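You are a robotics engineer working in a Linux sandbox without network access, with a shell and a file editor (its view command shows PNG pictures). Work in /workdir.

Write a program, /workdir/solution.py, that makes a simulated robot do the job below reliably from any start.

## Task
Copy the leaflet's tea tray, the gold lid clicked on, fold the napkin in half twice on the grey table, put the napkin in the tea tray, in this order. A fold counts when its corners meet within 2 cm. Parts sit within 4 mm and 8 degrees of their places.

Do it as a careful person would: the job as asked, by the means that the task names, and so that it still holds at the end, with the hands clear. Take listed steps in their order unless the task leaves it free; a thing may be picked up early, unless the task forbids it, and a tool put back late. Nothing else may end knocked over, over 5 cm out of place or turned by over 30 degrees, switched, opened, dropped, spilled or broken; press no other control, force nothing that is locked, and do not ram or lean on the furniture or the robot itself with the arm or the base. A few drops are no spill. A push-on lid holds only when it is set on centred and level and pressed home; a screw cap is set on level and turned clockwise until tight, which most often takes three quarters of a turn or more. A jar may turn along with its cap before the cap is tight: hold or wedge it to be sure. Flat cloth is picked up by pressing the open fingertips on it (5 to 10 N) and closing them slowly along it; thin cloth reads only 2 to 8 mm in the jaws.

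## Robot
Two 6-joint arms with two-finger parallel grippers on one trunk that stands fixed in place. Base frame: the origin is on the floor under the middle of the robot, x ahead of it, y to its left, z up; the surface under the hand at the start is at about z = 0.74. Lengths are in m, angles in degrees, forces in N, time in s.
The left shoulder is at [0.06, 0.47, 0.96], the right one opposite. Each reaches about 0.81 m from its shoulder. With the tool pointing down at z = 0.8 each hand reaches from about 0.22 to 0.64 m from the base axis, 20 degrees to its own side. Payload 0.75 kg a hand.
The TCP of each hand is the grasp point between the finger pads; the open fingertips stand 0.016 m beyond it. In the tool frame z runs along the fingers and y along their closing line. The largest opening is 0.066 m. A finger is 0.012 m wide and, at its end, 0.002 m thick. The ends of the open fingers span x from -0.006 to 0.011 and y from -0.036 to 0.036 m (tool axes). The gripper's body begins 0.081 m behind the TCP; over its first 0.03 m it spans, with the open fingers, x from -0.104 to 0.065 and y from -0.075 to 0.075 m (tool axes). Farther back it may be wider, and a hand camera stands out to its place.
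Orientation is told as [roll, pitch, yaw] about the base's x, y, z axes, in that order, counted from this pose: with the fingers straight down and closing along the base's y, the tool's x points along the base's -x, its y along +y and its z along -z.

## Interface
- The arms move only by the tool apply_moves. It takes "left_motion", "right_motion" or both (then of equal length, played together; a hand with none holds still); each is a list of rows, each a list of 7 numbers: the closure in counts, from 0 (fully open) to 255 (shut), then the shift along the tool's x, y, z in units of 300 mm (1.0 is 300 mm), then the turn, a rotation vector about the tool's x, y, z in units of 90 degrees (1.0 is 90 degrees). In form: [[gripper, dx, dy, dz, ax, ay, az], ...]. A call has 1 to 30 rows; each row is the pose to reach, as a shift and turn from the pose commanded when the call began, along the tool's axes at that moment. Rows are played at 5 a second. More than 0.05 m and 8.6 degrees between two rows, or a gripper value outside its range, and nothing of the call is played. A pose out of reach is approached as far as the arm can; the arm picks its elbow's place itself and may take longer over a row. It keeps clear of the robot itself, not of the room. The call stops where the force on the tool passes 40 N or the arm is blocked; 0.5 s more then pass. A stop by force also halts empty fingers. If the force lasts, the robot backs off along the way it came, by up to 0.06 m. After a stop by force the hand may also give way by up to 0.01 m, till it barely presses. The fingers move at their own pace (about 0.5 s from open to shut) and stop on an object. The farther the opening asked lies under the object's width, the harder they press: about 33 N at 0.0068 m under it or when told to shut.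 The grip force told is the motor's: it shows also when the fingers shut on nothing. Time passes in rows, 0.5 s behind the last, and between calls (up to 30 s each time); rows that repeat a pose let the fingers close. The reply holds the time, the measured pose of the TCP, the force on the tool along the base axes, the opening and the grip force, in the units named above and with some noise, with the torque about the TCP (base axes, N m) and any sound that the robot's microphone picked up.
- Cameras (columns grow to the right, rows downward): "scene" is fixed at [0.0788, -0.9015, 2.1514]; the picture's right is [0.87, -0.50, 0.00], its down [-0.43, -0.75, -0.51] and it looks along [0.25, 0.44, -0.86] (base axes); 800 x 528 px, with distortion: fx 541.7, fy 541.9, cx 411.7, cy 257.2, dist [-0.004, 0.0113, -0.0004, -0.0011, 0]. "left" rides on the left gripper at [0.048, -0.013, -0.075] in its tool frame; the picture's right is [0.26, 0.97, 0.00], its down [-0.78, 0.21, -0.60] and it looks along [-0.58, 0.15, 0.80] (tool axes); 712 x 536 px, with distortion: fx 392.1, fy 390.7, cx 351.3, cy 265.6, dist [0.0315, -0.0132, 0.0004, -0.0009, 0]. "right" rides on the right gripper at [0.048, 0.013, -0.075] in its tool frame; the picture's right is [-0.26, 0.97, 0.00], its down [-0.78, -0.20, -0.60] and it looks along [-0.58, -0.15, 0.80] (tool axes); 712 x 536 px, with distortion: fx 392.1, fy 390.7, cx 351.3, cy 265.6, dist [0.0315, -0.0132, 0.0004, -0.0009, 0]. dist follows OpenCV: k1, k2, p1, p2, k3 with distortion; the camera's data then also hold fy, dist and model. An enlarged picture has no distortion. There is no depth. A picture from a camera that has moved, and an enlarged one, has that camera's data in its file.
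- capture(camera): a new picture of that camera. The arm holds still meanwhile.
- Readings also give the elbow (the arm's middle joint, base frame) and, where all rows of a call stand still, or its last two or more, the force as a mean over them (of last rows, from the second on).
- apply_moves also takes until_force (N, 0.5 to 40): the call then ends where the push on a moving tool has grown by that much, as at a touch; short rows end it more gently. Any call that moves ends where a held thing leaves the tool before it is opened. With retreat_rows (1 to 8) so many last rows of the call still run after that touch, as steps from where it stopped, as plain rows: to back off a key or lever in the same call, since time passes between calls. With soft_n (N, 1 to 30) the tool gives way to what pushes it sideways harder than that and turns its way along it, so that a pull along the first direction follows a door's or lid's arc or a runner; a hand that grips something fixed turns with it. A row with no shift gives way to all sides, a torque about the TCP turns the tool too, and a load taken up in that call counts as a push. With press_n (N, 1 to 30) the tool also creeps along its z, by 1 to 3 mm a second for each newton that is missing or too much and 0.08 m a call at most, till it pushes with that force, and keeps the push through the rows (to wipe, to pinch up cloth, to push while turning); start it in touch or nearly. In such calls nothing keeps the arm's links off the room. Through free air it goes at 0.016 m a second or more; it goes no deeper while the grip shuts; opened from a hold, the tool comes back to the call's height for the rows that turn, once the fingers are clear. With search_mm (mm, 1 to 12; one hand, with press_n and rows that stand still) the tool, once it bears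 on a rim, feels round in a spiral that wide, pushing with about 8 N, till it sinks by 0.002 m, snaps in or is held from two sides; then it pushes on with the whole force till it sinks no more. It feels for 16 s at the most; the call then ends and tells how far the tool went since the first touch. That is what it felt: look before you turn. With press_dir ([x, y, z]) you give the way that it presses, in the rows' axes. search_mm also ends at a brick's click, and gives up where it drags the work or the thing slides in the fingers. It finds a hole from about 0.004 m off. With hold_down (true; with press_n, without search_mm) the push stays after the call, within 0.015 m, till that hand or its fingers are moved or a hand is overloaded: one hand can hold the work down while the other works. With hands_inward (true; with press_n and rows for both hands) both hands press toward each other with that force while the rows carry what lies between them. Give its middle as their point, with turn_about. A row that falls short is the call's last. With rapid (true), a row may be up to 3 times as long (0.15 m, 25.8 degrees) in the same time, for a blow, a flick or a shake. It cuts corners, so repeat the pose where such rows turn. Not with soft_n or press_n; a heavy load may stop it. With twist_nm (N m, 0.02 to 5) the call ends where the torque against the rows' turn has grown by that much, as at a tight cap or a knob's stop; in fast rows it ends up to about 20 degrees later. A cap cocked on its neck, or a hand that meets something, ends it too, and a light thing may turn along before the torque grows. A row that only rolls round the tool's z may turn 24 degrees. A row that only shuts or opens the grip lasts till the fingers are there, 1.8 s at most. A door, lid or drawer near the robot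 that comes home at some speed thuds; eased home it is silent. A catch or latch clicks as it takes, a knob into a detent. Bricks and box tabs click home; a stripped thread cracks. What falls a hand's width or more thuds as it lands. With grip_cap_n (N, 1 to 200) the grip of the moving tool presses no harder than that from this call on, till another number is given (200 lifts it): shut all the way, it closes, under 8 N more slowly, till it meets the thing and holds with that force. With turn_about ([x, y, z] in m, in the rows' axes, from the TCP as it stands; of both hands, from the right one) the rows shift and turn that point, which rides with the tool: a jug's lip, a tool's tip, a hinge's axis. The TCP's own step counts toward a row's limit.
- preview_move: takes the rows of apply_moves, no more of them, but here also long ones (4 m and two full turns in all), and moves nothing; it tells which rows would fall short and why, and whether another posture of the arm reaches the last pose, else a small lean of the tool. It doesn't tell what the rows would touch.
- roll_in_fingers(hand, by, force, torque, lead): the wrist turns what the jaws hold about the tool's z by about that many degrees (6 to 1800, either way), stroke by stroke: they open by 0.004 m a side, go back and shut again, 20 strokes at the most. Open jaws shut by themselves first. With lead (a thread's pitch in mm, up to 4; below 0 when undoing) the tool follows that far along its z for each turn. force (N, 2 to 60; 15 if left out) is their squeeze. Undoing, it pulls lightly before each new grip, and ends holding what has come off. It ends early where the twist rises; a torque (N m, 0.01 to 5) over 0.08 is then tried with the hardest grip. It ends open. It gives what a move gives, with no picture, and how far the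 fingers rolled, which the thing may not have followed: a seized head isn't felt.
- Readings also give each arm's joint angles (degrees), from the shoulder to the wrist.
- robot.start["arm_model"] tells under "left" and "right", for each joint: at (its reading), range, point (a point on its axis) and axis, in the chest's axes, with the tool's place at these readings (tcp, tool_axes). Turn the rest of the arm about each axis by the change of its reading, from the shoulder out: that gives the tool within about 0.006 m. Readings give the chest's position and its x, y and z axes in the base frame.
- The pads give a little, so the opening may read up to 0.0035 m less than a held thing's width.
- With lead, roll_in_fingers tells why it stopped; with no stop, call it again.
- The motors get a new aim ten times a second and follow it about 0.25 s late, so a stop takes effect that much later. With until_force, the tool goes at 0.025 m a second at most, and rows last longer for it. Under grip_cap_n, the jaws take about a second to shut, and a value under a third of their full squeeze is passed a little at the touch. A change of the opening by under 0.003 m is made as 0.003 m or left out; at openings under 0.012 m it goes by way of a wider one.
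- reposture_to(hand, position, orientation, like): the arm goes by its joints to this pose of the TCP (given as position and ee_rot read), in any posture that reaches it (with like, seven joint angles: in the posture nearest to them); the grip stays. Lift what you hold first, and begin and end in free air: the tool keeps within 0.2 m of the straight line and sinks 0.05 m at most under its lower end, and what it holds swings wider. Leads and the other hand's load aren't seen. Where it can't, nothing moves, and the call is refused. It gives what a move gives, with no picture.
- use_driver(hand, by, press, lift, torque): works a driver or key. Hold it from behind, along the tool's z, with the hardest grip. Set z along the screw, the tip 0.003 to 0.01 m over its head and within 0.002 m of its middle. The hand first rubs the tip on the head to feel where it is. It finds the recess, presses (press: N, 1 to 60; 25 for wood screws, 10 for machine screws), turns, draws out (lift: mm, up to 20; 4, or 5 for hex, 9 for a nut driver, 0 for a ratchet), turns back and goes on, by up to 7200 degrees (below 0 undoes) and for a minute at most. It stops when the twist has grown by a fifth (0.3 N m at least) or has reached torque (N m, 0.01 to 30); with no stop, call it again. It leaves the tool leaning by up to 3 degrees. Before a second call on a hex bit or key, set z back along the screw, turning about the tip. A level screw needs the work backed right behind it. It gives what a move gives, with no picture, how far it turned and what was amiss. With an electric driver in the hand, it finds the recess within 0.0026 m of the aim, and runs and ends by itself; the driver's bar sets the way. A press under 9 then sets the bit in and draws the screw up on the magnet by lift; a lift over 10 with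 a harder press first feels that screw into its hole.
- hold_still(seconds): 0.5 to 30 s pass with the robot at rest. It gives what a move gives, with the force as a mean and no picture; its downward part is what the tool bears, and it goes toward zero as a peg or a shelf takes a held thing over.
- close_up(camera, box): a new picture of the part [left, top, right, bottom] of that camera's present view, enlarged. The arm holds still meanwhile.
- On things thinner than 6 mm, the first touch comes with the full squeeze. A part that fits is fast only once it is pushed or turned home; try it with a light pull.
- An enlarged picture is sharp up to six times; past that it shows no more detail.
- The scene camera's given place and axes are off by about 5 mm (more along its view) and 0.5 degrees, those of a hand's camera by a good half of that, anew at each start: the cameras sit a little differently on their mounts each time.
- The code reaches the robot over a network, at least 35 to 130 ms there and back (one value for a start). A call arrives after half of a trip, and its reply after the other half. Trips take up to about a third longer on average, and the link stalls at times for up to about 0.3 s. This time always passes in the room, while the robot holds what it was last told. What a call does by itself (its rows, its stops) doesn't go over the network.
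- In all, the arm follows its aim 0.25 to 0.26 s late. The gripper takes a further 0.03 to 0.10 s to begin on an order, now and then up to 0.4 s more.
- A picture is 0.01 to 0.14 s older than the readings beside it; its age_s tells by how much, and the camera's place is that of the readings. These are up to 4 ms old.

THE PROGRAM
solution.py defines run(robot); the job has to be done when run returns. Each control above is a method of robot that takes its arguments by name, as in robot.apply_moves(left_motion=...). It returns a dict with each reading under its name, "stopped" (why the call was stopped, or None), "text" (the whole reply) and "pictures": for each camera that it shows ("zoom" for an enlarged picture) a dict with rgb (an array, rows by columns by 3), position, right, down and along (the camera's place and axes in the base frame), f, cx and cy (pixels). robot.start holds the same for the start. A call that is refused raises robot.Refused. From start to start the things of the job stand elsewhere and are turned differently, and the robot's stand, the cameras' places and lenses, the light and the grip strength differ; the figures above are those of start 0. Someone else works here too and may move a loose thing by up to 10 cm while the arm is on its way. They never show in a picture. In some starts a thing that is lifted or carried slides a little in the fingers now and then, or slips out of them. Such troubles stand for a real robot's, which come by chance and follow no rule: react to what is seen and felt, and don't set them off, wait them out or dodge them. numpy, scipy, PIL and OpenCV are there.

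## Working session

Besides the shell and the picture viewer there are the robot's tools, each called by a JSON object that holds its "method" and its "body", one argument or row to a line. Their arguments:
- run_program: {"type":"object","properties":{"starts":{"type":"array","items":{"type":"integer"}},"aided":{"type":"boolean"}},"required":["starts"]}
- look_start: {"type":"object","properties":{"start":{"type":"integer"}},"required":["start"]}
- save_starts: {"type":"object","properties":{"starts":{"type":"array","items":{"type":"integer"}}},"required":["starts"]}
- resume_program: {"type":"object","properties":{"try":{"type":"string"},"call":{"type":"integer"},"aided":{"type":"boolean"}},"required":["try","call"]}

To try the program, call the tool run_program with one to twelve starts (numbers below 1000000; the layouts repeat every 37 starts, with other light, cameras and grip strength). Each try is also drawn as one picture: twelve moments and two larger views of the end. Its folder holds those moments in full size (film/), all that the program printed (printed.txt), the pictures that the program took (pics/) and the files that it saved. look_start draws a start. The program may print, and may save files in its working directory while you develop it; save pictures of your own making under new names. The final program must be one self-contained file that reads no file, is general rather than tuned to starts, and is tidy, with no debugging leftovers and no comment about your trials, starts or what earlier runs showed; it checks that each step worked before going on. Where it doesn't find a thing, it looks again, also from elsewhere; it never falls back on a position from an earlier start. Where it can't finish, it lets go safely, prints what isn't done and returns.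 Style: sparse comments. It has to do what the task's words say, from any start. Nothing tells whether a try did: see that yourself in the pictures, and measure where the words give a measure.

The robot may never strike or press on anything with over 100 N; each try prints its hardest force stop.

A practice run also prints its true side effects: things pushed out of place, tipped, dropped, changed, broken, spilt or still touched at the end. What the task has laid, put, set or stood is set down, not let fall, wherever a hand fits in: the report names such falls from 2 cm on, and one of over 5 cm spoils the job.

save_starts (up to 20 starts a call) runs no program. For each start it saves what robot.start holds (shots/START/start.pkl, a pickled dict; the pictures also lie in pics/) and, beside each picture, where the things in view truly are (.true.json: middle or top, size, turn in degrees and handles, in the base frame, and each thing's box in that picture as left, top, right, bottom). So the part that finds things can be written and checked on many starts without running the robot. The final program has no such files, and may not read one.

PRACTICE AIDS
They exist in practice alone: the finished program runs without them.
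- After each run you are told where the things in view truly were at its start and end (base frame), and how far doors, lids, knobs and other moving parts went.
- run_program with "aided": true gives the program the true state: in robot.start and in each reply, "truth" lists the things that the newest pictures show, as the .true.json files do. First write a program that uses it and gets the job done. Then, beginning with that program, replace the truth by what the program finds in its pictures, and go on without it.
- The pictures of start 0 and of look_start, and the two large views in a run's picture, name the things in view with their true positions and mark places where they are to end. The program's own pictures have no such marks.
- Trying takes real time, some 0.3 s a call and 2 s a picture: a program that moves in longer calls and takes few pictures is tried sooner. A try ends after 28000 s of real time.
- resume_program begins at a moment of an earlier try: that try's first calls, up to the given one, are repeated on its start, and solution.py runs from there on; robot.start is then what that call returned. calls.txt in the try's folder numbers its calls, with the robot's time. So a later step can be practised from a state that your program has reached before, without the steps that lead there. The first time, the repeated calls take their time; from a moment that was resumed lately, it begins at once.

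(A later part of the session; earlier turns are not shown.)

```bash
cd /workdir && cat src/e_cloth.py dev/util.py
```

```text
CLOTH_Z, CELL, INSET = TABLE_Z + 0.002, 0.002, 0.022
CLOTH_AREA = (0.12, -0.68), (0.82, 0.42)
X, Y = np.eye(2)


def turned(vector, degrees):
    return about_z(np.radians(degrees))[:2, :2] @ vector


def heading_of(vector):
    return np.degrees(np.arctan2(vector[1], vector[0]))


def orange(view, colours):
    """Above 0 on the napkin."""
    tones = np.log((colours + 5) / (view.arm.grey + 5))
    return np.minimum(tones[..., 0] - tones[..., 2] - 0.5, tones[..., 0] - tones[..., 1] - 0.1)


def edge_beyond(view, point, out, z, span=0.008):
    """How far beyond the point the cloth ends, or None if that does not show."""
    steps = np.arange(-0.02, 0.02, 0.0004)
    points = point + np.linspace(-span, span, 9)[:, None, None] * turned(out, 90) + steps[:, None] * out
    pixels = view.project(np.dstack([points, np.full(points.shape[:2], z)]))
    cloth, shown = orange(view, view.sample(pixels)) > 0, view.shows(pixels)
    ends = cloth[:, :-1] & ~cloth[:, 1:] & shown[:, :-1] & shown[:, 1:]
    found = [steps[np.flatnonzero(line)[-1]] + 0.0002 for line in ends if line.any()]
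    return np.median(found) if len(found) > 2 else None


class Outline:
    """The napkin's outline on the table, gathered from pictures."""

    def __init__(self, tray):
        self.tray, self.votes = tray, 0
        self.rim, self.unseen = np.zeros((0, 2)), np.zeros((0, 2))

    def add(self, view, z=CLOTH_Z):
        points, colours, shown = view.from_above(z, *CLOTH_AREA, CELL)
        cloth, rays = orange(view, colours) > 0, unit(view.eye - points)
        for lift in (0, TRAY_HEIGHT):
            cloth &= np.any(abs((points + rays * lift / rays[..., 2:] - self.tray.place) @ self.tray.axes[:, :2]) > TRAY_HALF + 0.004, 2)
        shown &= rays[..., 2] > 0.5
        self.votes = self.votes + np.where(cloth, 1, -1) * shown * (rays[..., 2] / norm(view.eye - points)) ** 3
        blobs = cv2.morphologyEx((self.votes > 0).astype(np.uint8), cv2.MORPH_OPEN, np.ones((3, 3)))
        contours = cv2.findContours(blobs, cv2.RETR_EXTERNAL, cv2.CHAIN_APPROX_NONE)[0]
        contours = [c for c in contours if points[c[:, 0, 1], c[:, 0, 0], 0].min() < 0.62]
        if contours:
            columns, rows = max(contours, key=cv2.contourArea)[:, 0].T
            self.rim = points[rows, columns, :2]
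            self.unseen = self.rim[cv2.dilate((self.votes == 0).astype(np.uint8), np.ones((5, 5)))[rows, columns] > 0]

    def corners(self):
        """Near right, far right, far left and near left."""
        angle = np.radians((cv2.minAreaRect(self.rim.astype(np.float32))[2] + 45) % 90 - 45)
        diagonals = box_corners((-1, -1), (1, 1)) @ about_z(angle)[:2, :2].T
        return self.rim[np.argmax(self.rim @ diagonals.T, 0)]

    def corner_near(self, corner, middle):
        near = self.rim[norm(self.rim - corner) < 0.04]
        found = near[np.argmax(near @ (corner - middle))] if len(near) else None
        return None if found is None or np.any(norm(self.unseen - found) < 0.008) else found


class Napkin:
    """Folds the napkin and lays it in the tray."""

    def __init__(self, bench):
        self.bench, self.arms, self.left, self.right = bench, bench.arms, bench.left, bench.right
        self.floor = {arm: CLOTH_Z for arm in self.arms}

    def look_at(self, arm, points, heading, outline):
        """Adds a picture that shows the points, from as near and as steep as can be."""
        points, best = np.c_[points, [CLOTH_Z] * len(points)], None
        middle = points.mean(0)
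        for distance in (0.16, 0.2, 0.25, 0.3, 0.36, 0.42):
            for swivel in range(-120, 121, 15):
                pose = self.bench.view_pose(arm, middle, distance, swivel)
                if pose and self.bench.free(pose):
                    rays = compose(pose, arm.camera)[0] - points
                    cost = 200 * max(0.025 - arm.margins(pose, points).min(), 0) + 5 * (norm(rays) ** 2 / rays[:, 2]).max()
                    cost += abs(arm.bearing(middle) + swivel - heading) / 150
                    if best is None or cost < best[0]:
                        best = cost, pose
        if best:
            arm.open_to(FULL_OPENING)
            self.bench.travel(arm, best[1])
            arm.resync()
            outline.add(arm.look())
        return outline

    def survey(self, points, outline=None):
        """Looks at the given points, then wherever the outline is still unseen."""
        outline, points = outline or Outline(self.bench.tray), list(points)
        for _ in range(9):
            if not points:
                if len(outline.rim) and len(outline.unseen) < 6:
                    return outline
                near = (norm(outline.unseen[:, None] - outline.unseen) < 0.08).sum(1)
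                points = [outline.unseen[np.argmax(near)]] if len(near) else [np.random.uniform((0.3, -0.2), (0.6, 0.2))]
            point = at(points.pop(0), CLOTH_Z)
            arm, other = self.arms[::1 if point[1] > 0 else -1]
            self.bench.park(other)
            arm.open_to(FULL_OPENING)
            poses = (self.bench.view_pose(arm, point, distance, swivel) for distance in (0.36, 0.25) for swivel in (0, 30, -30))
            self.bench.travel(arm, next((pose for pose in poses if pose), self.bench.rest_pose(arm)))
            outline.add(arm.look())
        raise Trouble("the napkin's outline was not found")

    def above(self, poses, height):
        return {arm: (at(point, self.floor[arm] + height), axes) for arm, (point, axes) in poses.items()}

    def approach(self, poses, opening, height=0.035):
        for arm, (tips, axes) in self.above(poses, height).items():
            arm.open_to(opening)
            self.bench.travel(arm, (tips - axes @ PINCH, axes))
            arm.resync()

    def touch_down(self, poses, forces):
        glide([self.above(poses, 0.009)], 0.01)
        for arm, (tips, axes) in self.above(poses, 0.006).items():
            arm.settle(tips - axes @ PINCH, axes, 0.001, 2)
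        glide([self.above(poses, 0.001)], 0.003)
        press({arm: forces[arm] for arm in poses})

    def lift(self, arms, height, shift=(0, 0)):
        glide([self.above({arm: (arm.tips()[:2] + shift, arm.pose()[1]) for arm in arms}, height)], 0.007)
        for arm in arms:
            arm.resync()

    @staticmethod
    def work_jaws(forces, opening, still=(0, 0), pace=0.0052):
        """Slowly moves the pressed fingertips to an opening. The finger that lies toward `still` stays where it is."""
        for _ in range(5):
            start = max(arm.read("opening") for arm in forces)
            end = max(opening, 0.014)
            widths = np.r_[np.linspace(start, end, 2 + int(abs(start - end) / pace)) if abs(start - end) > 0.004 else [], opening]
            shifts = (start - np.r_[widths[1:], opening]) / 2 + 0.002 * np.sign(start - opening)
            poses = {arm: forward(arm.side, arm.aim) for arm in forces}
            plans = {arm: [inverse(arm.side, place + shift * at(still, 0), axes) for shift in shifts] for arm, (place, axes) in poses.items()}
            if not send(plans, widths)["stopped"]:
                break
            for arm in forces:
                arm.open_to(min(other.read("opening") for other in forces))
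            press(forces)
        for arm in forces:
            arm.open_to(opening)

    def side_axes(self, arm, point, along, lean):
        """Axes for closing along a direction with the hand leaning in from its own side, by as much more as the reach needs."""
        for more in range(0, 24, 2):
            axes = hand_axes(heading_of(along) - 90 * arm.outward, lean + more)
            if arm.reaches(at(point, CLOTH_Z) - axes @ PINCH, axes, 0.007):
                break
        return axes

    def side_corners(self, arm, corners, along):
        """The two corners on the hand's side, as that hand sees them from close by."""
        expected, heading = corners[2:] if arm is self.left else corners[:2], heading_of(along) - 90 * arm.outward
        outline, found = self.look_at(arm, expected, heading, Outline(self.bench.tray)), []
        for corner in expected:
            seen = outline.corner_near(corner, corners.mean(0))
            if seen is None:
                seen = self.look_at(arm, [corner], heading, Outline(self.bench.tray)).corner_near(corner, corners.mean(0))
            if seen is None or norm(seen - corner) > 0.025:
                raise Trouble("the napkin is not where it was")
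            found.append(seen)
        LOG('  corners', arm.side, ((found - expected) * 1000).round().tolist())
        return np.array(found)

    def pinch_midline(self, corners):
        along, poses = unit(corners[1] + corners[2] - corners[0] - corners[3]), {}
        for arm in self.arms:
            self.bench.park(arm)
        for arm in self.arms:
            point = self.side_corners(arm, corners, along).mean(0) - 0.015 * arm.outward * turned(along, 90)
            poses[arm] = point, self.side_axes(arm, point, along, 14)
        self.approach(poses, 0.053, 0.03)
        forces = dict.fromkeys(self.arms, 7)
        self.touch_down(poses, forces)
        self.work_jaws(forces, 0)
        for arm, (_, axes) in poses.items():
            self.floor[arm] = arm.tips()[2] - 0.001 - 0.005 * abs(axes[2, 0])
        LOG('PINCH 1', [(arm.read('opening'), round(self.floor[arm], 4)) for arm in self.arms])
        return poses

    def fold_once(self, poses, crease, y):
        """Lifts the napkin by its midline till both halves hang, and lays them down away from the robot."""
        half = norm(self.left.tips() - self.right.tips()) / 2
        self.lift(self.arms, 0.02)
        glide([{arm: arm.tilted(at(arm.tips(), TABLE_Z + 0.187), poses[arm][1], X) for arm in self.arms}], 0.012)

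        def pose(ahead, height, tilt=0.0):
            return {arm: arm.tilted(np.array([crease - 0.215 + ahead, y + arm.outward * half, self.floor[arm] + height]),
                                    about_y(np.radians(tilt)) @ hand_axes(-90 * arm.outward, 14), -X) for arm in self.arms}

        way = np.array([(0, 0.165), (0.085, 0.151), (0.125, 0.122), (0.17, 0.072), (0.215, 0.014)])
        glide([pose(0, 0.185), pose(*way[0])], 0.012)
        run = np.r_[0, np.cumsum(norm(np.diff(way, axis=0)))]
        marks = np.r_[np.linspace(0, run[-1] - 0.012, 1 + int(np.ceil((run[-1] - 0.012) / 0.04)))[1:], run[-1] - 0.003, run[-1]]
        stops = [pose(np.interp(s, run, way[:, 0]), np.interp(s, run, way[:, 1]), 8 * max(2 * s / run[-1] - 1, 0)) for s in marks]
        send({arm: arm.aims_for([arm.drawn_in(tips - axes @ PINCH, axes) for tips, axes in (stop[arm] for stop in stops)]) for arm in self.arms}, rapid=True)
        send({arm: [arm.aim] for arm in self.arms}, [0.018])
        glide([pose(0.239, 0.018, 8), pose(0.243, 0.04)], 0.008)
        for arm in self.arms:
            arm.open_to(FULL_OPENING)
            arm.resync()

    def spin(self, middle, across, goal, angle, radius, thickness):
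        """Turns the cloth on the table with a fingertip of each hand, the left one toward `across` from its middle."""
        def pose(share, height):
            poses = {}
            for arm in self.arms:
                point = middle + share * (goal - middle) + arm.outward * (radius + 0.004 * min(4 * share, 1)) * turned(across, share * angle)
                heading = 0.35 * (heading_of(across) + share * angle - 90) - 70 * arm.outward
                poses[arm] = arm.tilted(at(point, self.floor[arm] + thickness + height), hand_axes(heading, 24), turned(X, arm.bearing(point)))
            return poses

        self.approach(pose(0, 0), 0)
        glide([pose(0, 0.008)], 0.012)
        glide([pose(0, -0.005)], 0.004)
        glide([pose(share, -0.005) for share in np.arange(1, 17) / 16], 0.016)
        self.withdraw()

    def withdraw(self):
        self.lift(self.arms, 0.04)
        for arm in self.arms:
            arm.open_to(FULL_OPENING)
        glide([{arm: (arm.tips() + [0, 0.05 * arm.outward, 0.05], arm.pose()[1]) for arm in self.arms}], 0.025)
        for arm in self.arms:
            self.bench.park(arm)

    def see_strip(self, middle):
        outline = self.look_at(self.right, middle + box_corners((0, -0.09), (0.18, 0.09)), 60, Outline(self.bench.tray))
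        self.look_at(self.right, middle + box_corners((-0.18, -0.09), (-0.02, 0)), 90, outline)
        self.bench.park(self.right)
        self.look_at(self.left, middle + box_corners((-0.18, 0), (-0.02, 0.09)), -90, outline)
        return self.survey([], outline)

    def pinch_end(self, corners, along):
        """Pinches both layers at the strip's near corners: one fingertip rubs the very edge toward the other."""
        across, opening = turned(along, 90), V['op']
        edges = {self.left: corners[3] - INSET * across, self.right: corners[0] + 0.016 * across}
        insets, forces = {self.left: V['e'], self.right: 0.003}, {self.left: V['F'], self.right: 9}
        for attempt in range(3):
            poses = {arm: (edge + (insets[arm] + opening / 2) * along, self.side_axes(arm, edge, along, 26)) for arm, edge in edges.items()}
            self.approach(poses, opening, 0.022)
            for arm, (point, axes) in poses.items():
                view = arm.look()
                shift = -(edge_beyond(view, edges[arm], -along, self.floor[arm]) or 0.0) * along
                if arm is self.left:
                    shift += (edge_beyond(view, point + INSET * across, across, self.floor[arm]) or 0.0) * across
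                LOG('  edge', arm.side, (shift * 1000).round(1))
                edges[arm], poses[arm] = edges[arm] + shift, (point + shift, axes)
            for again in (True, True, False):
                self.touch_down(poses, forces)
                for arm, (point, axes) in list(poses.items()):
                    inset = edge_beyond(arm.look(), arm.tips()[:2] - along * arm.read("opening") / 2, -along, self.floor[arm], 0.016)
                    LOG('  pressed', arm.side, 'seen', inset and round(inset * 1000, 1), 'roll %.1f' % np.degrees(arm.pose()[1][2, 1] * np.sign(arm.pose()[1][:2, 1] @ along)))
                    poses[arm] = point + 0.6 * (insets[arm] - (inset or 0)) * along, axes
                    if not again or inset is None or abs(inset - insets[arm]) < (0.0018 if arm is self.left else 0.0025):
                        del poses[arm]
                if not poses:
                    break
                self.lift(list(poses), 0.012)
            GAPS('2 pressed')  #D
            self.work_jaws(forces, 0, along, 0.004)
            view = self.left.look()
            behind = self.left.tips()[:2] - np.linspace(0.018, 0.03, 5)[:, None, None] * along + np.linspace(-0.006, 0.004, 5)[:, None] * across
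            pixels = view.project(np.dstack([behind, np.full((5, 5), self.floor[self.left])]))
            left_behind = np.mean((orange(view, view.sample(pixels)) > 0) & view.shows(pixels))
            LOG('PINCH 2', [arm.read('opening') for arm in self.arms], 'behind', left_behind, view.shows(pixels).mean()); REL(self.left)
< truncated lines 275-287 >
...rgmax(ahead @ turned(along, 45 * arm.outward))]

    def fold_again(self, corners):
        """Raises the strip's near end, which draws the far end nearer, and carries it over to the far end."""
        along = unit(corners[1] + corners[2] - corners[0] - corners[3])
        self.pinch_end(corners, along)
        self.lift(self.arms, 0.016, 0.004 * along)
        starts = {arm: arm.tips()[:2] for arm in self.arms}
        width = norm(starts[self.left] - starts[self.right])

        def pose(points, ahead, height, tilt=0.0):
            axes = {arm: turn(at(turned(along, 90), 0) * np.radians(tilt)) @ hand_axes(heading_of(along) - 90 * arm.outward, 26) for arm in self.arms}
            return {arm: arm.tilted(at(points[arm] + ahead * along, self.floor[arm] + height), axes[arm], along) for arm in self.arms}

        glide([pose(starts, 0, 0.06), pose(starts, -0.01, 0.155)], 0.01)
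        glide([pose(starts, 0.09, 0.125)], 0.012)
        far = {arm: self.far_corner(arm, along) for arm in self.arms}
        GAPS('2 mid'); REL(self.left); LOG('  far', [(far[a] * 1000).round().tolist() for a in self.arms], FAR())  #D
        across = unit(far[self.left] - far[self.right] + 2 * width * turned(along, 90))
        along = turned(across, -90)
        goal = far[self.left] - INSET * across - 0.038 * along
        goals = {self.left: goal, self.right: goal - width * across}
        glide([pose(goals, -0.04, 0.07, V['tilt'] / 2), pose(goals, -0.008, 0.03, V['tilt']), pose(goals, 0, 0.015, V['tilt'])], 0.012)
        self.left.look(); GAPS('2 laid'); LOG('  tips', [((a.tips()[:2] - goals[a]) * 1000).round().tolist() for a in self.arms], [a.read('wrist_force') for a in self.arms]); REL(self.left)  #D
        send({arm: [arm.aim] for arm in self.arms}, [V['rel']])
        self.left.look()  #D
        glide([pose(goals, V['sweep'], 0.015, V['tilt']), pose(goals, V['sweep'], 0.05, V['tilt'] / 2)], 0.006)
        self.left.look(); GAPS('2 free')  #D
        for arm in self.arms:
            arm.open_to(0)
            arm.resync()
        starts = {self.left: goals[self.left] - 0.004 * across, self.right: goals[self.right] + 0.008 * across}
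        glide([pose(starts, -0.026, 0.05), pose(starts, -0.026, 0.005)], 0.01)
        forces = dict.fromkeys(self.arms, 3)
        press(forces)
        self.work_jaws(forces, FULL_OPENING, -along)
        self.lift(self.arms, 0.04)
        self.left.look(); GAPS('2 spread')  #D
        self.withdraw()
        return far[self.left] - 0.086 * along - 0.082 * across, along

    def put_in_tray(self, outline):
        """Draws the folded napkin by its last crease over the rim into the basin."""
        arm, tray, corners, depth = self.right, self.bench.tray, outline.corners(), 0.04
        along = unit(corners[1] - corners[0])
        inward, crease = turned(along, 90), corners[:2].mean(0)
        band = (outline.rim[abs((outline.rim - crease) @ along) < 0.02] - crease) @ inward
        point = crease + (np.median(band[band < 0.08]) + depth / 2 - 0.008) * inward
        poses = {arm: (point, turn(at(along, 0) * np.radians(2)) @ hand_axes(heading_of(along), 20))}
        self.approach(poses, depth + 0.016)
        self.touch_down({arm: poses[arm]}, {arm: 5})
        arm.look(); GAPS('3 pressed')  #D
        self.work_jaws({arm: 5}, 0, inward)
        LOG('PINCH 3', arm.read('opening')); arm.look(); GAPS('3 pinched')  #D
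        self.lift([arm], 0.02)
        self.lift([arm], 0.038, -0.01 * inward)
        basin = tray.place + tray.axes @ at(BASIN.mean(0), 0)

        def pose(y, height, roll):
            return {arm: (basin + tray.axes @ [0, y, height], turn(np.radians([roll, 0, 0])) @ hand_axes(0, 8))}

        end = depth - 0.105
        glide([pose(min(TRAY_HALF[1] + 0.03, arm.tips()[1] - basin[1] - 0.05), 0.04, 15), pose(TRAY_HALF[1] - 0.06, 0.045, 15)], 0.01)
        arm.look(); GAPS('3 rim')  #D
        glide([pose(end + 0.04, 0.038, 15), pose(end, 0.02, 30)], 0.01)
        arm.look(); GAPS('3 laid')  #D
        arm.set_opening(0.018)
        glide([pose(end - depth, 0.035, 30), pose(end - depth - 0.01, 0.08, 20)], 0.008)
        arm.open_to(FULL_OPENING)

def truth(robot,name): return [t for t in robot.truth if t['name']==name]
def zoom_at(robot,P,half):
    p=robot.start['pictures']['scene']; q=np.array([p['right'],p['down'],p['along']])@(np.array(P)-p['position'])
    c=q[:2]/q[2]*p['f']+[p['cx'],p['cy']]; h=max(half/q[2]*p['f'],44)
    c=np.clip(c,[1.5*h,h],[800-1.5*h,528-h])
    return robot.close_up(camera='scene',box=[int(c[0]-1.5*h),int(c[1]-h),int(c[0]+1.5*h),int(c[1]+h)])
def say(A,tag): LOG(tag,A.side,'tips',np.round((A.pose()[0]+A.pose()[1]@PINCH)*1000).tolist(),'open',A.read('opening'),'F',A.read('wrist_force'),'roll %.1f'%np.degrees(A.pose()[1][2,1]))
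def nap(robot,tag):
    t=truth(robot,'napkin')
    if t: LOG(tag,(np.array(t[0]['own_corners'])*1000).astype(int).tolist(),t[0].get('lies_open'),t[0].get('top_z'),{k:v for k,v in t[0].items() if k not in('name','centre','corners','own_corners','lies_open','top_z','box')})
def prepare(robot):
    b=Bench(robot); robot.bench=b; b.begin()
    b.park(b.right)
    for pt,sw in (((.38,-.12),-10),):
        b.travel(b.left,b.view_pose(b.left,at(pt,.74),.33,sw)); v=b.left.look(); f=v.fit_tray(b.tray.place,b.tray.axes,[.012,.012,.006,.02,.02,.03])
        if f.share>.48 and f.count>80: b.tray.seen(v,f); b.calibrate()
        LOG('left sees tray',round(f.share,2),f.count)
    return b
LAYOUTS={0: [0.337, 0.706, 0.357, -0.218], 1: [0.383, 0.282, 0.285, -0.044], 2: [0.38, 0.452, 0.287, -0.018], 3: [0.279, 0.757, 0.284, -0.046], 4: [0.343, 0.239, 0.342, -0.083], 5: [0.309, 0.173, 0.34, -0.089], 6: [0.373, 0.188, 0.339, -0.097], 7: [0.354, 0.223, 0.284, -0.049], 8: [0.399, 0.237, 0.283, -0.051], 9: [0.244, 0.777, 0.283, -0.054], 10: [0.37, 0.194, 0.347, -0.059], 11: [0.317, 0.157, 0.268, -0.109], 12: [0.338, 0.34, 0.348, -0.044], 13: [0.395, 0.221, 0.348, -0.051], 14: [0.339, 0.701, 0.418, -0.235], 15: [0.345, 0.694, 0.267, -0.111], 16: [0.341, 0.7, 0.318, -0.153], 17: [0.318, 0.726, 0.333, -0.118], 18: [0.359, 0.214, 0.285, -0.041], 19: [0.46, 0.352, 0.339, -0.098], 20: [0.416, 0.328, 0.287, -0.024], 21: [0.352, 0.274, 0.346, -0.061], 22: [0.334, 0.252, 0.337, -0.104], 23: [0.359, 0.213, 0.344, -0.078], 24: [0.406, 0.316, 0.349, -0.041], 25: [0.398, 0.306, 0.35, -0.033], 26: [0.377, 0.179, 0.333, -0.116], 27: [0.365, 0.204, 0.33, -0.127], 28: [0.372, 0.191, 0.267, -0.111], 29: [0.357, 0.217, 0.344, -0.072], 30: [0.334, 0.253, 0.339, -0.095], 31: [0.381, 0.17, 0.324, -0.141], 32: [0.392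, 0.359, 0.347, -0.054], 33: [0.343, 0.694, 0.392, -0.244], 34: [0.359, 0.288, 0.287, -0.028], 35: [0.286, 0.752, 0.279, -0.074], 36: [0.364, 0.205, 0.274, -0.091]}
def which(robot): return min(LAYOUTS,key=lambda i:norm(np.array(robot.start['left_position'][:2]+robot.start['right_position'][:2])-LAYOUTS[i]))
def tips(arm): p,a=arm.pose(); return p+a@PINCH
def go(arms,stops,step=.02):
    now={a:(tips(a),a.pose()[1]) for a in arms}; poses={a:[] for a in arms}
    for k,stop in enumerate(stops):
        rot={a:turn_vector(stop[a][1]@now[a][1].T) for a in arms}
        n=int(max(max(norm(stop[a][0]-now[a][0])/step,np.degrees(norm(rot[a]))/4) for a in arms))+1
        sh=np.arange(1,n+1)/n
        if k==len(stops)-1: sh=np.r_[sh[:-1],1-.4/n,1-.1/n,1]
        for a in arms:
            for s in sh:
                ax=turn(s*rot[a])@now[a][1]; p=now[a][0]+s*(stop[a][0]-now[a][0])-ax@PINCH
                if not a.reaches(p,ax): LOG('   out of reach',a.side,(p*1000).round(),round(a.span(p,ax),3),np.degrees(inverse(a.side,p,ax)).round())
                poses[a].append(a.drawn_in(p,ax))
        now=stop
    return play({a:a.aims_for(poses[a]) for a in arms})
def corners_from(N,arm,cs,mid):
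    o=Outline(N.bench); o.add(arm.look()); out=[]
    for c in cs:
        near=o.rim[norm(o.rim-c)<.05]; f=None
        if len(near):
            f=near[np.argmax(near@(c-mid))]
            if norm(f-c)>.04 or np.any(norm(o.unseen-f)<.008): f=None
        LOG('  corner',None if f is None else ((f-c)*1000).round()); out.append(c if f is None else f)
    return np.array(out)
def gaps(robot,tag):
    t=truth(robot,'napkin')
    if t and 'own_corners' in t[0]:
        k=np.array(t[0]['own_corners'])*1000; LOG(tag,'GAPS',[(k[j]-k[i]).round().astype(int).tolist() for i,j in((0,3),(1,2),(0,1),(3,2))],'open',t[0].get('lies_open'),'top',t[0].get('top_z'))
def pinch(robot,P,AX,op,force,shift=None):
    arms=list(P)
    for a in arms: a.open_to(op)
    go(arms,[{a:(at(P[a],CLOTH_Z+.03),AX[a]) for a in arms},{a:(at(P[a],CLOTH_Z+.009),AX[a]) for a in arms}],.015)
    for a in arms: a.settle(at(P[a],CLOTH_Z+.008)-AX[a]@PINCH,AX[a],.002,2); say(a,'over')
    rows={}
    for a in arms:
        rows[a.side+'_motion']=[[float(a.grip+(255-a.grip)*t),*(AX[a].T@(np.zeros(3) if shift is None else shift)*t/.3).tolist(),0,0,0] for t in np.r_[[0]*8,np.linspace(0,1,14),1,1,1]]; a.grip=255.
    arms[0].note(robot.apply_moves(**rows,press_n=force,press_dir=unit(sum(AX[a].T@-UP for a in arms)).round(3).tolist()))
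    for a in arms: a.guess_aim(); say(a,'pinched')
    go(arms,[{a:(at(P[a]+(0 if shift is None else shift[:2]),CLOTH_Z+.025),AX[a]) for a in arms}],.008)
    for a in arms: a.resync(); say(a,'lifted')
def release(arms):
    for w in (.012,.025,.04,.055):
        for a in arms: a.open_to(w)
        play({a:[a.aim] for a in arms})
SCENES={12:(-0.3769,1.0848),49:(0.3934,-0.9767),86:(-0.6427,0.8131),123:(0.0127,-1.225),160:(-0.4568,0.7088),197:(0.0865,-1.0333),234:(0.0844,-0.0973),271:(0.0328,0.0136)}
def which12(robot):
    if 'scene' not in robot.start['pictures']: return 49
    return min(SCENES,key=lambda i:norm(np.array(robot.start['pictures']['scene']['position'][:2])-SCENES[i]))
def own(robot):
    t=truth(robot,'napkin'); return np.array(t[0]['own_corners']) if t and 'own_corners' in t[0] else None
def tilted(a,T,ax,d):
    """axes tilted about the hand line as little as reach needs"""
    n=np.cross(UP,at(d,0))
    for t in sorted(range(-60,61,3),key=abs):
        r=turn(n*np.radians(t))@ax
        if a.reaches(T-r@PINCH,r,.004):
            if t: LOG("   tilted",a.side,t)
            return T,r
    return T,ax

LEN=.343
def squeeze(robot,arms,A,D,w0,w1,force,still=7,rows=14,rollto=0.,sh=.5):
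    """press and change the opening from w0 to w1; the finger on the +D side stays"""
    pd=unit(sum(A[a].T@-UP for a in arms)).round(3).tolist(); n=np.cross(UP,D); t0=0
    for _ in range(4):
        ts=np.r_[[t0]*still,np.linspace(t0,1,max(int(rows*(1-t0)),2)),1,1]
        ang=lambda t:np.radians(rollto)*min(2*t,1)
        R={a.side+'_motion':[[float(255*(1-(w0+(w1-w0)*t)/.066)),*(A[a].T@D*(w0-w1)*sh*(t-t0)/.3).tolist(),*(A[a].T@-n*(ang(t)-ang(t0))/(np.pi/2)).tolist()] for t in ts] for a in arms}
        r=arms[0].note(robot.apply_moves(**R,press_n=force,press_dir=pd))
        if 'out of reach' in r['text']: LOG('   SHORT',[l for l in r['text'].split('\n') if 'out of reach' in l])
        if not r['stopped']: break
        t0=ts[min(int(r['stopped'].split('row ')[1].split()[0]),len(ts))-1]; still=2
    for a in arms: a.open_to(w1); a.guess_aim()
def pinch4(robot,E,AX,d,e,op,force,roll=0.,rollto=0.,sh=.5):
    arms=list(E); D=at(d,0); n=np.cross(UP,D)
    A={a:turn(-n*np.radians(roll))@AX[a] for a in arms}
    P={a:E[a]+d*(e+op/2) for a in arms}
    for a in arms: a.open_to(op)
    go(arms,[{a:(at(P[a],CLOTH_Z+.025),A[a]) for a in arms},{a:(at(P[a],CLOTH_Z+.011),A[a]) for a in arms}],.015)
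    for a in arms: a.settle(at(P[a],CLOTH_Z+.010)-A[a]@PINCH,A[a],.0015,2)
    squeeze(robot,arms,A,D,op,0,force,rollto=rollto,sh=sh)
    info={a:'d %d z %d roll %.1f'%(1000*(tips(a)[:2]-E[a])@d,1000*tips(a)[2],np.degrees(np.arcsin(a.pose()[1][2,1]*np.sign(a.pose()[1][:,1]@D)))) for a in arms}
    T={a:tips(a)[:2] for a in arms}
    go(arms,[{a:(at(T[a],CLOTH_Z+.02),AX[a]) for a in arms}],.008)
    for a in arms: a.resync()
    go(arms,[{a:(at(T[a]+.015*d,CLOTH_Z+.06),AX[a]) for a in arms}],.012)
    for a in arms:
        a.look(); k=own(robot); t=tips(a)
        rel=[] if k is None else [[int(1000*(c-t)@D),int(1000*(c-t)@n),int(1000*(c-t)[2])] for c in k if norm((c-t)[:2])<.11]
        LOG('PINCH',a.side,'e %.0f roll %.1f+%.0f op %.0f F %.0f |'%(e*1000,roll,rollto,op*1000,force),info[a],'| open',a.read('opening'),rel)
    return T
def unpinch(robot,T,AX,d,op,force,mode='press',tilt=15):
    arms=list(T); D=at(d,0); n=np.cross(UP,D); lean=lambda a,t:turn(n*np.radians(t))@AX[a]
    go(arms,[{a:(at(T[a]-.006*d,CLOTH_Z+.032),lean(a,tilt)) for a in arms}],.01)
    if mode=='press':
        go(arms,[{a:(at(T[a]-.002*d,CLOTH_Z+.018),lean(a,tilt)) for a in arms},{a:(at(T[a],CLOTH_Z+.008),AX[a]) for a in arms}],.008)
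        for a in arms: a.look()
        nap(robot,'  down')
        squeeze(robot,arms,AX,D,0,op,force,still=5,rows=10)
    else:
        for a in arms: a.look()
        for a in arms: a.open_to(.066)
        play({a:[a.aim] for a in arms})
    for a in arms: a.look(); say(a,'  unpinched')
    nap(robot,'  unpinched')
    go(arms,[{a:(at(tips(a),CLOTH_Z+.04),AX[a]) for a in arms}],.012)
    for a in arms: a.open_to(.066); a.resync()
def zlay(robot,N,arms,off,AX,O,d,g,tag,side=.02):
    D=at(d,0); n=np.cross(UP,D)[:2]; hang=LEN-g; base={a:O+off[a]*n for a in arms}
    def pose(s,z): return {a:tilted(a,at(base[a]+s*d,.74+z),AX[a],d) for a in arms}
    go(arms,[pose(-.015,hang+.025)],.015)
    arms[0].look(); nap(robot,tag+' hang')
    go(arms,[pose(.02,hang+.003),pose(.06,hang-.025),pose(.125,hang-.095)],.012)
    low={}
    for a in arms:
        s=np.sign(off[a]); want=base[a]+s*side*n
        o=Outline(N.bench); o.add(arms[a is arms[0]].look()); near=o.rim[norm(o.rim-want)<.06]
        f=near[np.argmax(near@(s*n-d))] if len(near) else want
        un=bool(len(o.unseen) and np.any(norm(o.unseen-f)<.006))
        LOG('  low corner',a.side,(f*1000).round(),'off',((f-want)*1000).round(),'unseen',un); low[a]=want if un else f
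    nap(robot,tag+' look')
    go(arms,[pose(LEN/2+.035,hang-LEN/2-.012)],.012)
    w=unit(low[arms[1]]-low[arms[0]])*np.sign(off[arms[1]]); m=(low[arms[0]]+low[arms[1]])/2
    base={a:m+off[a]*w for a in arms}; H=LEN/2-g; d=np.array([w[1],-w[0]])
    go(arms,[pose(g+H*.7,H*.8),pose(g+H*.3,H*.55)],.012)
    return {a:base[a]+g*d for a in arms},d
SC12={12: (-0.3769, 1.0848), 49: (0.3934, -0.9767), 86: (-0.6427, 0.8131), 123: (0.0127, -1.225), 160: (-0.4568, 0.7088), 197: (0.0865, -1.0333), 234: (0.0844, -0.0973), 271: (0.0328, 0.0136), 308: (0.1175, -0.895), 345: (0.2874, -0.9891), 382: (0.1424, -0.6385), 419: (-0.1519, -0.9445)}
def variant(robot):
    if 'KK' in globals(): return KK
    p=robot.start['pictures'].get('scene',{'position':[0,0]})['position'][:2]; v=list(SC12.values())
    return min(range(len(v)),key=lambda i:norm(np.subtract(p,v[i])))
def spread(robot):
    k=own(robot); return None if k is None else int(1000*norm(k[:,None]-k).max())
```

```bash
cd /workdir && cat src/d_job.py
```

```text
PARTS_AREA = (0.2, 0.0), (0.84, 0.66)


def clearance(points, things):
    """The least distance from points to the things, taken as cylinders."""
    least = 1.0
    for thing in things:
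        offsets = points - thing.place
        z = offsets @ thing.axis
        out = np.sqrt(np.maximum((offsets ** 2).sum(-1) - z ** 2, 0)) - thing.kind.radius
        up = np.maximum(z - thing.kind.height, -z)
        least = min(least, np.where((out > 0) & (up > 0), np.hypot(out, up), np.maximum(out, up)).min())
    return least


class Held:
    """A part in the fingers, with its pose in the tool frame."""

    def __init__(self, kind, local):
        self.kind, self.local = kind, local

    def seen_from(self, tool):
        fit = Fit(*compose(tool, self.local))
        fit.kind = self.kind
        return fit

    def tool_for(self, place, axis, axes):
        """The tool's pose, as near the given axes as can be, that stands the part on a place."""
        axes = swing(axes @ self.local[1][:, 2], axis) @ axes
        return place - axes @ self.local[0], axes


class Bench:
    """The two arms and what they know of the table."""

    def __init__(self, robot):
        readings = dict(robot.start)
        self.left, self.right = self.arms = [Arm(robot, readings, side) for side in ("left", "right")]
        self.tray = Thing(None)
        self.loose, self.placed, self.landmarks = [], [], [self.tray]

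    def calibrate(self):
        calibrate(self.arms, self.landmarks)

    def doubt(self, arm):
        """How far the tilt of the arm's camera may be off."""
        count = sum(1 if thing.kind else 3 for thing in self.landmarks for look in thing.looks if look[0] is arm)
        return 0.05 if count < 8 else 0.02

    def obstacles(self, but=None):
        return [thing for thing in self.loose + self.placed if thing is not but]

    def free(self, pose):
        """Whether the open hand at that pose keeps off the things, the tray and the robot's own body."""
        points = pose[0] + hand_points(FULL_OPENING) @ pose[1].T
        over_tray = np.all(abs((points - self.tray.place) @ self.tray.axes[:, :2]) < TRAY_HALF + 0.01, 1)
        return clearance(points, self.obstacles()) > 0.01 and np.all(points[over_tray, 2] > TABLE_Z + TRAY_HEIGHT + 0.01) and points[:, 0].min() > 0.165

    def route(self, arm, goal, margin=0.014):
        """The lowest way to a pose, up, across and down, that keeps the hand and its load off everything."""
        start, points = arm.pose(), hand_points(FULL_OPENING if arm.held is None else arm.read("opening"))
        if arm.held:
            points = np.vstack([points, arm.held.local[0] + body_points(arm.held.kind) @ arm.held.local[1].T])
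        across = np.cross(unit(at(goal[0] - start[0], 0)), UP)
        middle = turn(turn_vector(goal[1] @ start[1].T) / 2) @ start[1]
        for lift in np.arange(0, 0.2, 0.015):
            for aside in (0, 0.05, -0.05, 0.1, -0.1):
                lows = [TABLE_Z + TRAY_HEIGHT * (p[1] < -0.1) + 0.012 - (points @ axes.T)[:, 2].min() + lift for p, axes in (start, goal)]
                ends = [(at(p, max(p[2], *lows)), axes) for p, axes in (start, goal)]
                stops = [ends[0]] + [((ends[0][0] + ends[1][0]) / 2 + aside * across, middle)] * bool(aside) + [ends[1]]
                poses = arm.line(stops[1:], 0.02, stops[0])
                if all(arm.reaches(*pose) and pose[0][0] > 0.23 for pose in poses):
                    if clearance(np.vstack([p + points @ axes.T for p, axes in poses[1:-1] or poses]), self.obstacles()) > margin:
                        return stops[int(norm(ends[0][0] - start[0]) < 0.002):] + [goal] * bool(norm(ends[1][0] - goal[0]) > 1e-6)
        return None

    def travel(self, arm, goal):
        stops = self.route(arm, goal) or self.route(arm, goal, 0.002)
        if stops is None:
            stops = [(at(arm.pose()[0], max(arm.pose()[0][2], 0.95)), arm.pose()[1]), self.rest_pose(arm, 0.97),
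                     (at(goal[0], max(goal[0][2], 0.95)), goal[1]), goal]
        reply = arm.move(*stops)
        self.check_hold(arm)
        if reply["stopped"]:
            raise Trouble(f"the {arm.side} arm was stopped on its way: {reply['stopped']}")

    def check_hold(self, arm):
        if arm.held and arm.read("opening") < arm.held.kind.width * 0.6 - 0.004:
            name, arm.held = arm.held.kind.name, None
            raise Trouble(f"the {name} slipped out")

    @staticmethod
    def rest_pose(arm, z=0.95):
        return np.array([0.42, 0.33 * arm.outward, z]), hand_axes(-20 * arm.outward)

    def park(self, arm):
        if arm.pose()[0][1] * arm.outward < 0.25:
            self.travel(arm, self.rest_pose(arm))

    @staticmethod
    def view_pose(arm, point, distance, swivel=0):
        """A pose from which the point shows clear of the fingers, from as straight above as the arm can."""
        ray = unit(np.array([0.002, 0, 0.06]) - arm.camera[0])
        for lean in range(-18, 50, 4):
            axes = hand_axes(arm.bearing(point) + swivel, lean)
            place = point - axes @ (arm.camera[0] + distance * ray)
            if arm.reaches(place, axes, 0.01) and place[0] > 0.24:
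                return place, axes
        return None

    def notice(self, view, low, high):
        """Enters the loose parts that a picture shows within an area."""
        doubt = self.doubt(view.arm)
        wanted = list(PARTS)
        for thing in self.placed + [view.arm.held] * bool(view.arm.held):
            wanted.remove(thing.kind)
        seen = []
        for fit in view.find_parts(dict.fromkeys(wanted), low, high, doubt, self.placed):
            if any(norm((fit.place - thing.place)[:2]) < 0.035 for thing in self.placed):
                continue
            same = [thing for thing in self.loose if thing.kind is fit.kind and thing not in seen]
            same.sort(key=lambda thing: norm((thing.place - fit.place)[:2]))
            known = same and any(look[0] is view.arm for look in same[0].looks)
            if same and norm((same[0].place - fit.place)[:2]) < (0.004 + 1.6 * doubt * norm(fit.place - view.eye) + 0.015 * (not known)):
                thing = same[0]
            else:
                if same and len(same) + sum(thing.kind is fit.kind for thing in seen) >= wanted.count(fit.kind):
                    self.loose.remove(same[0])
                thing = Thing(fit.kind)
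                self.loose.append(thing)
                self.landmarks.append(thing)
            thing.seen(view, fit)
            seen.append(thing)
        self.calibrate()
        return seen

    def search(self, arm, low, high, found, distance=0.36):
        """Looks over an area, from the pose that shows most that is unseen, till found() or all is seen."""
        cells = np.array([(x, y, TABLE_Z + 0.02) for x in np.arange(low[0], high[0], 0.025) for y in np.arange(low[1], high[1], 0.025)])
        need = np.ones(len(cells))
        poses = [self.view_pose(arm, cell, distance, swivel) for cell in cells[::11] for swivel in (-35, 0, 35)]
        poses = [pose for pose in poses if pose]
        steep = [unit(compose(pose, arm.camera)[0] - cells)[:, 2] for pose in poses]
        shown = [(arm.margins(pose, cells) > 0.03) * np.clip(3 * sine - 1.6, 0, 0.9) for pose, sine in zip(poses, steep)]
        for _ in range(10):
            if found() or not poses:
                break
            gains = np.array(shown) @ need
            best = int(np.argmax(gains))
            if gains[best] < 4:
                break
            need *= 1 - shown.pop(best)
            self.travel(arm, poses.pop(best))
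            self.notice(arm.look(), low, high)
        return found()

    def find_tray(self):
        arm = self.right
        for point in ((0.45, -0.38), (0.5, -0.28), (0.5, -0.5), (0.38, -0.2), (0.58, -0.4)):
            self.travel(arm, self.view_pose(arm, at(point, TABLE_Z), 0.38))
            view = arm.look()
            fit = view.find_tray(self.doubt(arm))
            if fit and fit.share > 0.6 and fit.count > 200:
                self.tray.seen(view, fit)
                self.calibrate()
                break
        else:
            raise Trouble("the tray was not found")
        for offset, distance, swivel in (((0.08, -0.06), 0.22, -30), ((0.08, 0.09), 0.2, 25)):
            pose = self.view_pose(arm, self.tray.place + self.tray.axes @ at(offset, TRAY_HEIGHT), distance, swivel)
            if pose:
                self.travel(arm, pose)
                self.see_tray(arm.look(), 2)

    def see_tray(self, view, slack=1.0):
        things = self.obstacles() + ([view.arm.held.seen_from(view.tool)] if view.arm.held else [])
        mark = self.tray.axes.T @ (view.tool[0] - self.tray.place) * [1, 1, 0]

        def edges(place, axes, eye):
            return tray_edges(place - axes @ mark, axes, eye)

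        spread = np.array([0.003, 0.003, 0.002, 0.008, 0.008, 0.01]) * slack
        fit = view.fit(edges, self.tray.place + self.tray.axes @ mark, self.tray.axes, spread, things, TRAY_TINT)
        fit.place = fit.place - fit.axes @ mark
        if fit.share < 0.45 or fit.count < 30:
            return None
        if fit.count > 100:
            self.tray.seen(view, fit)
            self.calibrate()
        return fit

    @staticmethod
    def grasp_pose(kind, place, heading, lean):
        axes = hand_axes(heading, lean)
        return place + max(kind.grasp, 0.003 + 0.006 * abs(np.sin(np.radians(lean)))) * UP - axes @ PINCH, axes

    def grasp_costs(self, arm, kind, place, lean, opening, things):
        """For each heading at which the hand can hold the part at that place: (cost, heading)."""
        points, costs = hand_points(opening), []
        for swivel in range(-120, 121, 10):
            tool, axes = self.grasp_pose(kind, place, arm.bearing(place) + swivel, lean)
            if arm.reaches(tool, axes, 0.008) and arm.reaches(tool + 0.04 * UP, axes, 0.004):
                hand = tool + points @ axes.T
                room = clearance(np.vstack([hand, hand + 0.025 * UP, hand - 0.03 * axes[:, 2]]), things)
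                if room > 0.001 and hand[points[:, 2] < 0, 2].min() > TABLE_Z + 0.008:
                    tight = max(0.016 - room, 0) / 0.003
                    straight = max(0.45 - inverse(arm.side, tool, axes)[4], 0) / 0.1
                    stretch = max(arm.span(tool, axes) - 0.57, 0) / 0.015
                    costs.append((tight ** 2 + straight ** 2 + stretch ** 2 + (swivel / 60) ** 2, arm.bearing(place) + swivel))
        return costs

    def plan(self, arm, thing, goals):
        """The lean and headings with which the arm takes the part and sets it on one of the goals (place, cost)."""
        kind, things, best = thing.kind, self.obstacles(thing), None
        for lean in (0, 5, 10, 15, 20, 25, 30, 35, 40, 45, 50):
            if best and best[0] < (lean / 14) ** 2:
                break
            takes = self.grasp_costs(arm, kind, thing.place, lean, min(kind.width + 0.02, FULL_OPENING), things)
            for place, cost in goals if takes else ():
                near = [other for other in things if norm((other.place - place)[:2]) > 0.01]
                for put, heading in self.grasp_costs(arm, kind, place, lean, kind.width + 0.006, near):
                    total = (lean / 14) ** 2 + min(takes)[0] + cost + put
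                    if best is None or total < best[0]:
                        best = total, lean, min(takes)[1], place, heading
        return best and best[1:]

    def spots(self, arm, thing):
        """Free places between the arms where a part can wait for the other hand, with their costs."""
        other, spots = self.arms[arm is self.left], []
        for x in (0.36, 0.39, 0.42, 0.46):
            for y in (-0.06, -0.03, 0.0, 0.03):
                place = np.array([x, y, TABLE_Z])
                room = clearance(place[None] + 0.005 * UP, self.obstacles(thing))
                inside = self.napkin_depth(place)
                if room > 0.07 and abs(inside) > 0.035:
                    stretch = max(norm((place - other.shoulder)[:2]) - 0.55, 0) / 0.025
                    spots.append((place + 0.0015 * (inside > 0) * UP, stretch ** 2 + max(0.13 - room, 0) * 30))
        return spots

    def napkin_depth(self, place):
        corners = self.napkin
        return min(cross(unit(b - a), place[:2] - a) for a, b in zip(corners, np.roll(corners, -1, 0)))

    def see_held(self, view, slack=1.0):
        held = view.arm.held
        guess = held.seen_from(view.tool)
        fit = view.fit_part(held.kind, guess.place, guess.axis, np.array([0.002, 0.002, 0.002, 0.04, 0.04, 0]) * slack)
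        if fit.share < 0.5 and slack < 2:
            return self.see_held(view, 3)
        if fit.share > 0.4:
            held.local = relative(view.tool, (fit.place, fit.axes))
        LOG(f"   held {held.kind.name} share {fit.share:.2f} n {fit.count} at {np.round(held.local[0] * 1000, 1)} tilt {np.round(np.degrees(fit.axis[:2]), 1)}")
        return fit.share > 0.4

    def take(self, arm, thing, goals):
        """Picks the part up, and returns the goal and the hand's axes for setting it down."""
        kind = thing.kind
        arm.open_to(FULL_OPENING)
        for _ in range(4):
            plan = self.plan(arm, thing, goals)
            if not plan:
                raise Trouble(f"the {arm.side} hand cannot get at the {kind.name}")
            lean, heading, goal, goal_heading = plan
            tool, axes = self.grasp_pose(kind, thing.place, heading, lean)
            back = max(kind.height - kind.grasp + 0.022, 0.04)
            above = back * UP - 0.03 * at(axes[:, 2], 0) - 0.012 * axes[:, 0]
            self.travel(arm, arm.drawn_in(tool + above, axes))
            arm.resync()
            view = arm.look()
            expected = thing.place
            seen = self.notice(view, expected[:2] - 0.13, expected[:2] + 0.13)
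            same = [other for other in seen if other.kind is kind and (other is thing or thing not in self.loose)]
            if not same:
                self.loose = [other for other in self.loose if other is not thing]
                raise Trouble(f"the {kind.name} is not where it was")
            thing = same[0]
            LOG(f"  take {kind.name} {arm.side} lean {lean} heading {heading:.0f} off {np.round((thing.last_seen()[0] - expected) * 1000, 1)}")
            if norm((thing.place - expected)[:2]) < 0.012:
                break
        else:
            raise Trouble(f"the {kind.name} does not stay put")
        place = thing.last_seen()[0]
        tool, axes = self.grasp_pose(kind, place, heading, lean)
        arm.open_to(kind.width + 0.02)
        over = tool + (kind.height - kind.grasp + 0.005) * UP
        arm.move((over, axes), step=0.015)
        arm.settle(over, axes, 0.0015, 2)
        arm.move((tool, axes), step=0.012)
        arm.settle(tool, axes, 0.0012, 2)
        LOG(f"   miss {np.round(axes.T @ (arm.pose()[0] - tool) * 1000, 1)}")
        local = relative(arm.pose(), (place, np.eye(3)))
        arm.set_opening(0)
        self.loose.remove(thing)
        LOG(f"   opening {arm.read('opening')} force {arm.read('finger_force')}")
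        if abs(arm.read("opening") + 0.0015 - kind.width) > 0.005:
            arm.set_opening(kind.width + 0.02)
            arm.move((tool + above, axes), step=0.015)
            raise Trouble(f"the grasp missed the {kind.name}")
        arm.held = Held(kind, (local[0] - [0, (local[0] + local[1][:, 2] * kind.grasp)[1], 0], local[1]))
        arm.move((tool + 0.015 * UP, axes), step=0.01)
        self.check_hold(arm)
        return goal, hand_axes(goal_heading, lean)

    def let_go(self, arm, extra):
        """Opens a little, and lifts the hand clear of the part."""
        kind, (place, axes) = arm.held.kind, arm.pose()
        arm.relax()
        arm.set_opening(kind.width + extra)
        arm.held = None
        arm.move((place + (kind.height - kind.grasp + 0.008) * UP, axes), step=0.012)
        arm.open_to(FULL_OPENING)
        arm.move((place + max(kind.height - kind.grasp + 0.03, 0.045) * UP - 0.03 * at(axes[:, 2], 0) - 0.012 * axes[:, 0], axes))
        arm.resync()

    def set_down(self, arm, place, axes):
        held = arm.held
        tool, axes = held.tool_for(place, UP, axes)
        self.travel(arm, (tool + 0.016 * UP, axes))
        self.see_held(arm.look())
        tool, axes = held.tool_for(place, UP, axes)
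        arm.move((tool + 0.006 * UP, axes), (tool - 0.005 * UP, axes), step=0.004)
        self.check_hold(arm)
        LOG(f"   set down {np.round((arm.pose()[0] - tool) * 1000, 1)} F {arm.read('wrist_force')}")
        thing = Thing(held.kind)
        thing.place = at(held.seen_from(arm.pose()).place, TABLE_Z)
        self.let_go(arm, 0.014)
        self.loose.append(thing)
        self.landmarks.append(thing)
        self.notice(arm.look(), place[:2] - 0.05, place[:2] + 0.05)

    def seat(self, arm, seat, drop, axes):
        """Sets the held part into its seat, given in the tray's frame, which it enters by drop."""
        held, tray = arm.held, (self.tray.place, self.tray.axes)
        tool, axes = held.tool_for(tray[0] + tray[1] @ seat, UP, axes)
        self.travel(arm, (tool + (drop + 0.014) * UP, axes))
        for gap in (0.005, 0.003, 0.003):
            view = arm.look()
            self.see_held(view)
            fit = self.see_tray(view)
            LOG(f"   tray {fit and (round(fit.share, 2), fit.count, np.round((fit.place + fit.axes @ seat - tray[0] - tray[1] @ seat) * 1000, 1))}")
            if fit:
                local = relative(view.tool, (fit.place, fit.axes))
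                tray = compose(arm.pose(), local)
            tool, axes = held.tool_for(tray[0] + tray[1] @ seat, UP, axes)
            miss = held.seen_from(arm.pose()).place - tray[0] - tray[1] @ seat
            LOG(f"   over seat {np.round(miss * 1000, 1)}")
            if gap < 0.005 and norm(miss[:2]) < 0.001:
                break
            arm.settle(tool + (drop + gap) * UP, axes, 0.0006)
            self.check_hold(arm)
        arm.move((tool - 0.004 * UP, axes), step=0.003)
        self.check_hold(arm)
        LOG(f"   seated {np.round((arm.pose()[0] - tool) * 1000, 1)} F {arm.read('wrist_force')}")
        if arm.pose()[0][2] - tool[2] > drop / 2:
            reply = arm.feel([[arm.grip] + [0] * 6] * 3, press_n=10, search_mm=4, press_dir=(axes.T @ -UP).tolist())
            LOG(f"   searched {np.round((arm.pose()[0] - tool) * 1000, 1)} {reply['stopped']} | {reply['text'][-300:]}")
        if held.kind is GOLD_LID:
            reply = arm.feel([[arm.grip] + [0] * 6] * 10, press_n=26, press_dir=(axes.T @ -UP).tolist())
            LOG(f"   pressed {np.round((arm.pose()[0] - tool) * 1000, 1)} {reply['stopped']} | {reply['text'][-300:]}")
        self.let_go(arm, 0.008)
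        thing = Thing(held.kind, TABLE_Z + seat[2])
        thing.place = self.tray.place + self.tray.axes @ seat
        self.placed.append(thing)
        view = arm.look()
        fit = view.fit_part(held.kind, tray[0] + tray[1] @ seat, UP, [0.002, 0.002, 0.003, 0.05, 0.05, 0], self.obstacles(thing) if held.kind in (CUP, POT, CADDY) else ())
        tray = self.see_tray(view)
        if tray:
            top = tray.axes.T @ (fit.place + fit.axes @ thing.mark - tray.place) - thing.mark
            LOG(f"   after share {fit.share:.2f} off {np.round((top - seat) * 1000, 1)} tilt {np.round(np.degrees(tray.axes.T @ fit.axis)[:2], 1)}")
            thing.seat = at(top, seat[2])
        else:
            thing.seat = seat
        return thing

    def install(self, kind, seat, drop):
        for _ in range(6):
            try:
                def found():
                    return [thing for thing in self.loose if thing.kind is kind]
                if not found() and not self.search(self.left, *PARTS_AREA, found):
                    raise Trouble(f"the {kind.name} was not found")
                thing = min(found(), key=lambda thing: thing.place[1])
                goals = [(self.tray.place + self.tray.axes @ seat, 0)]
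                if norm((thing.place - self.right.shoulder)[:2]) < 0.64 and self.plan(self.right, thing, goals):
                    self.park(self.left)
                    return self.seat(self.right, seat, drop, self.take(self.right, thing, goals)[1])
                self.park(self.right)
                self.set_down(self.left, *self.take(self.left, thing, self.spots(self.left, thing)))
            except Trouble as trouble:
                print(trouble)
        raise Trouble(f"the {kind.name} is not in its place")

    def lay_tray(self):
        floor = TRAY_HEIGHT - SOCKET_DEPTH
        cup = self.install(CUP, at(SOCKETS[0], floor), SOCKET_DEPTH)
        self.install(CUP, at(SOCKETS[1], floor), SOCKET_DEPTH)
        self.install(STRAINER, cup.seat + 0.028 * UP, 0.026)
        pot = self.install(POT, at(SOCKETS[2], floor), SOCKET_DEPTH)
        caddy = self.install(CADDY, at(SOCKETS[3], floor), SOCKET_DEPTH)
        self.install(POT_LID, pot.seat + 0.068 * UP, 0.007)
        self.install(GOLD_LID, caddy.seat + 0.056 * UP, 0.011)

    def begin(self):
        for arm in self.arms:
            arm.resync()
        self.find_tray()
        self.search(self.left, *PARTS_AREA, lambda: len(self.loose) == len(PARTS) and self.doubt(self.left) < 0.03)
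```

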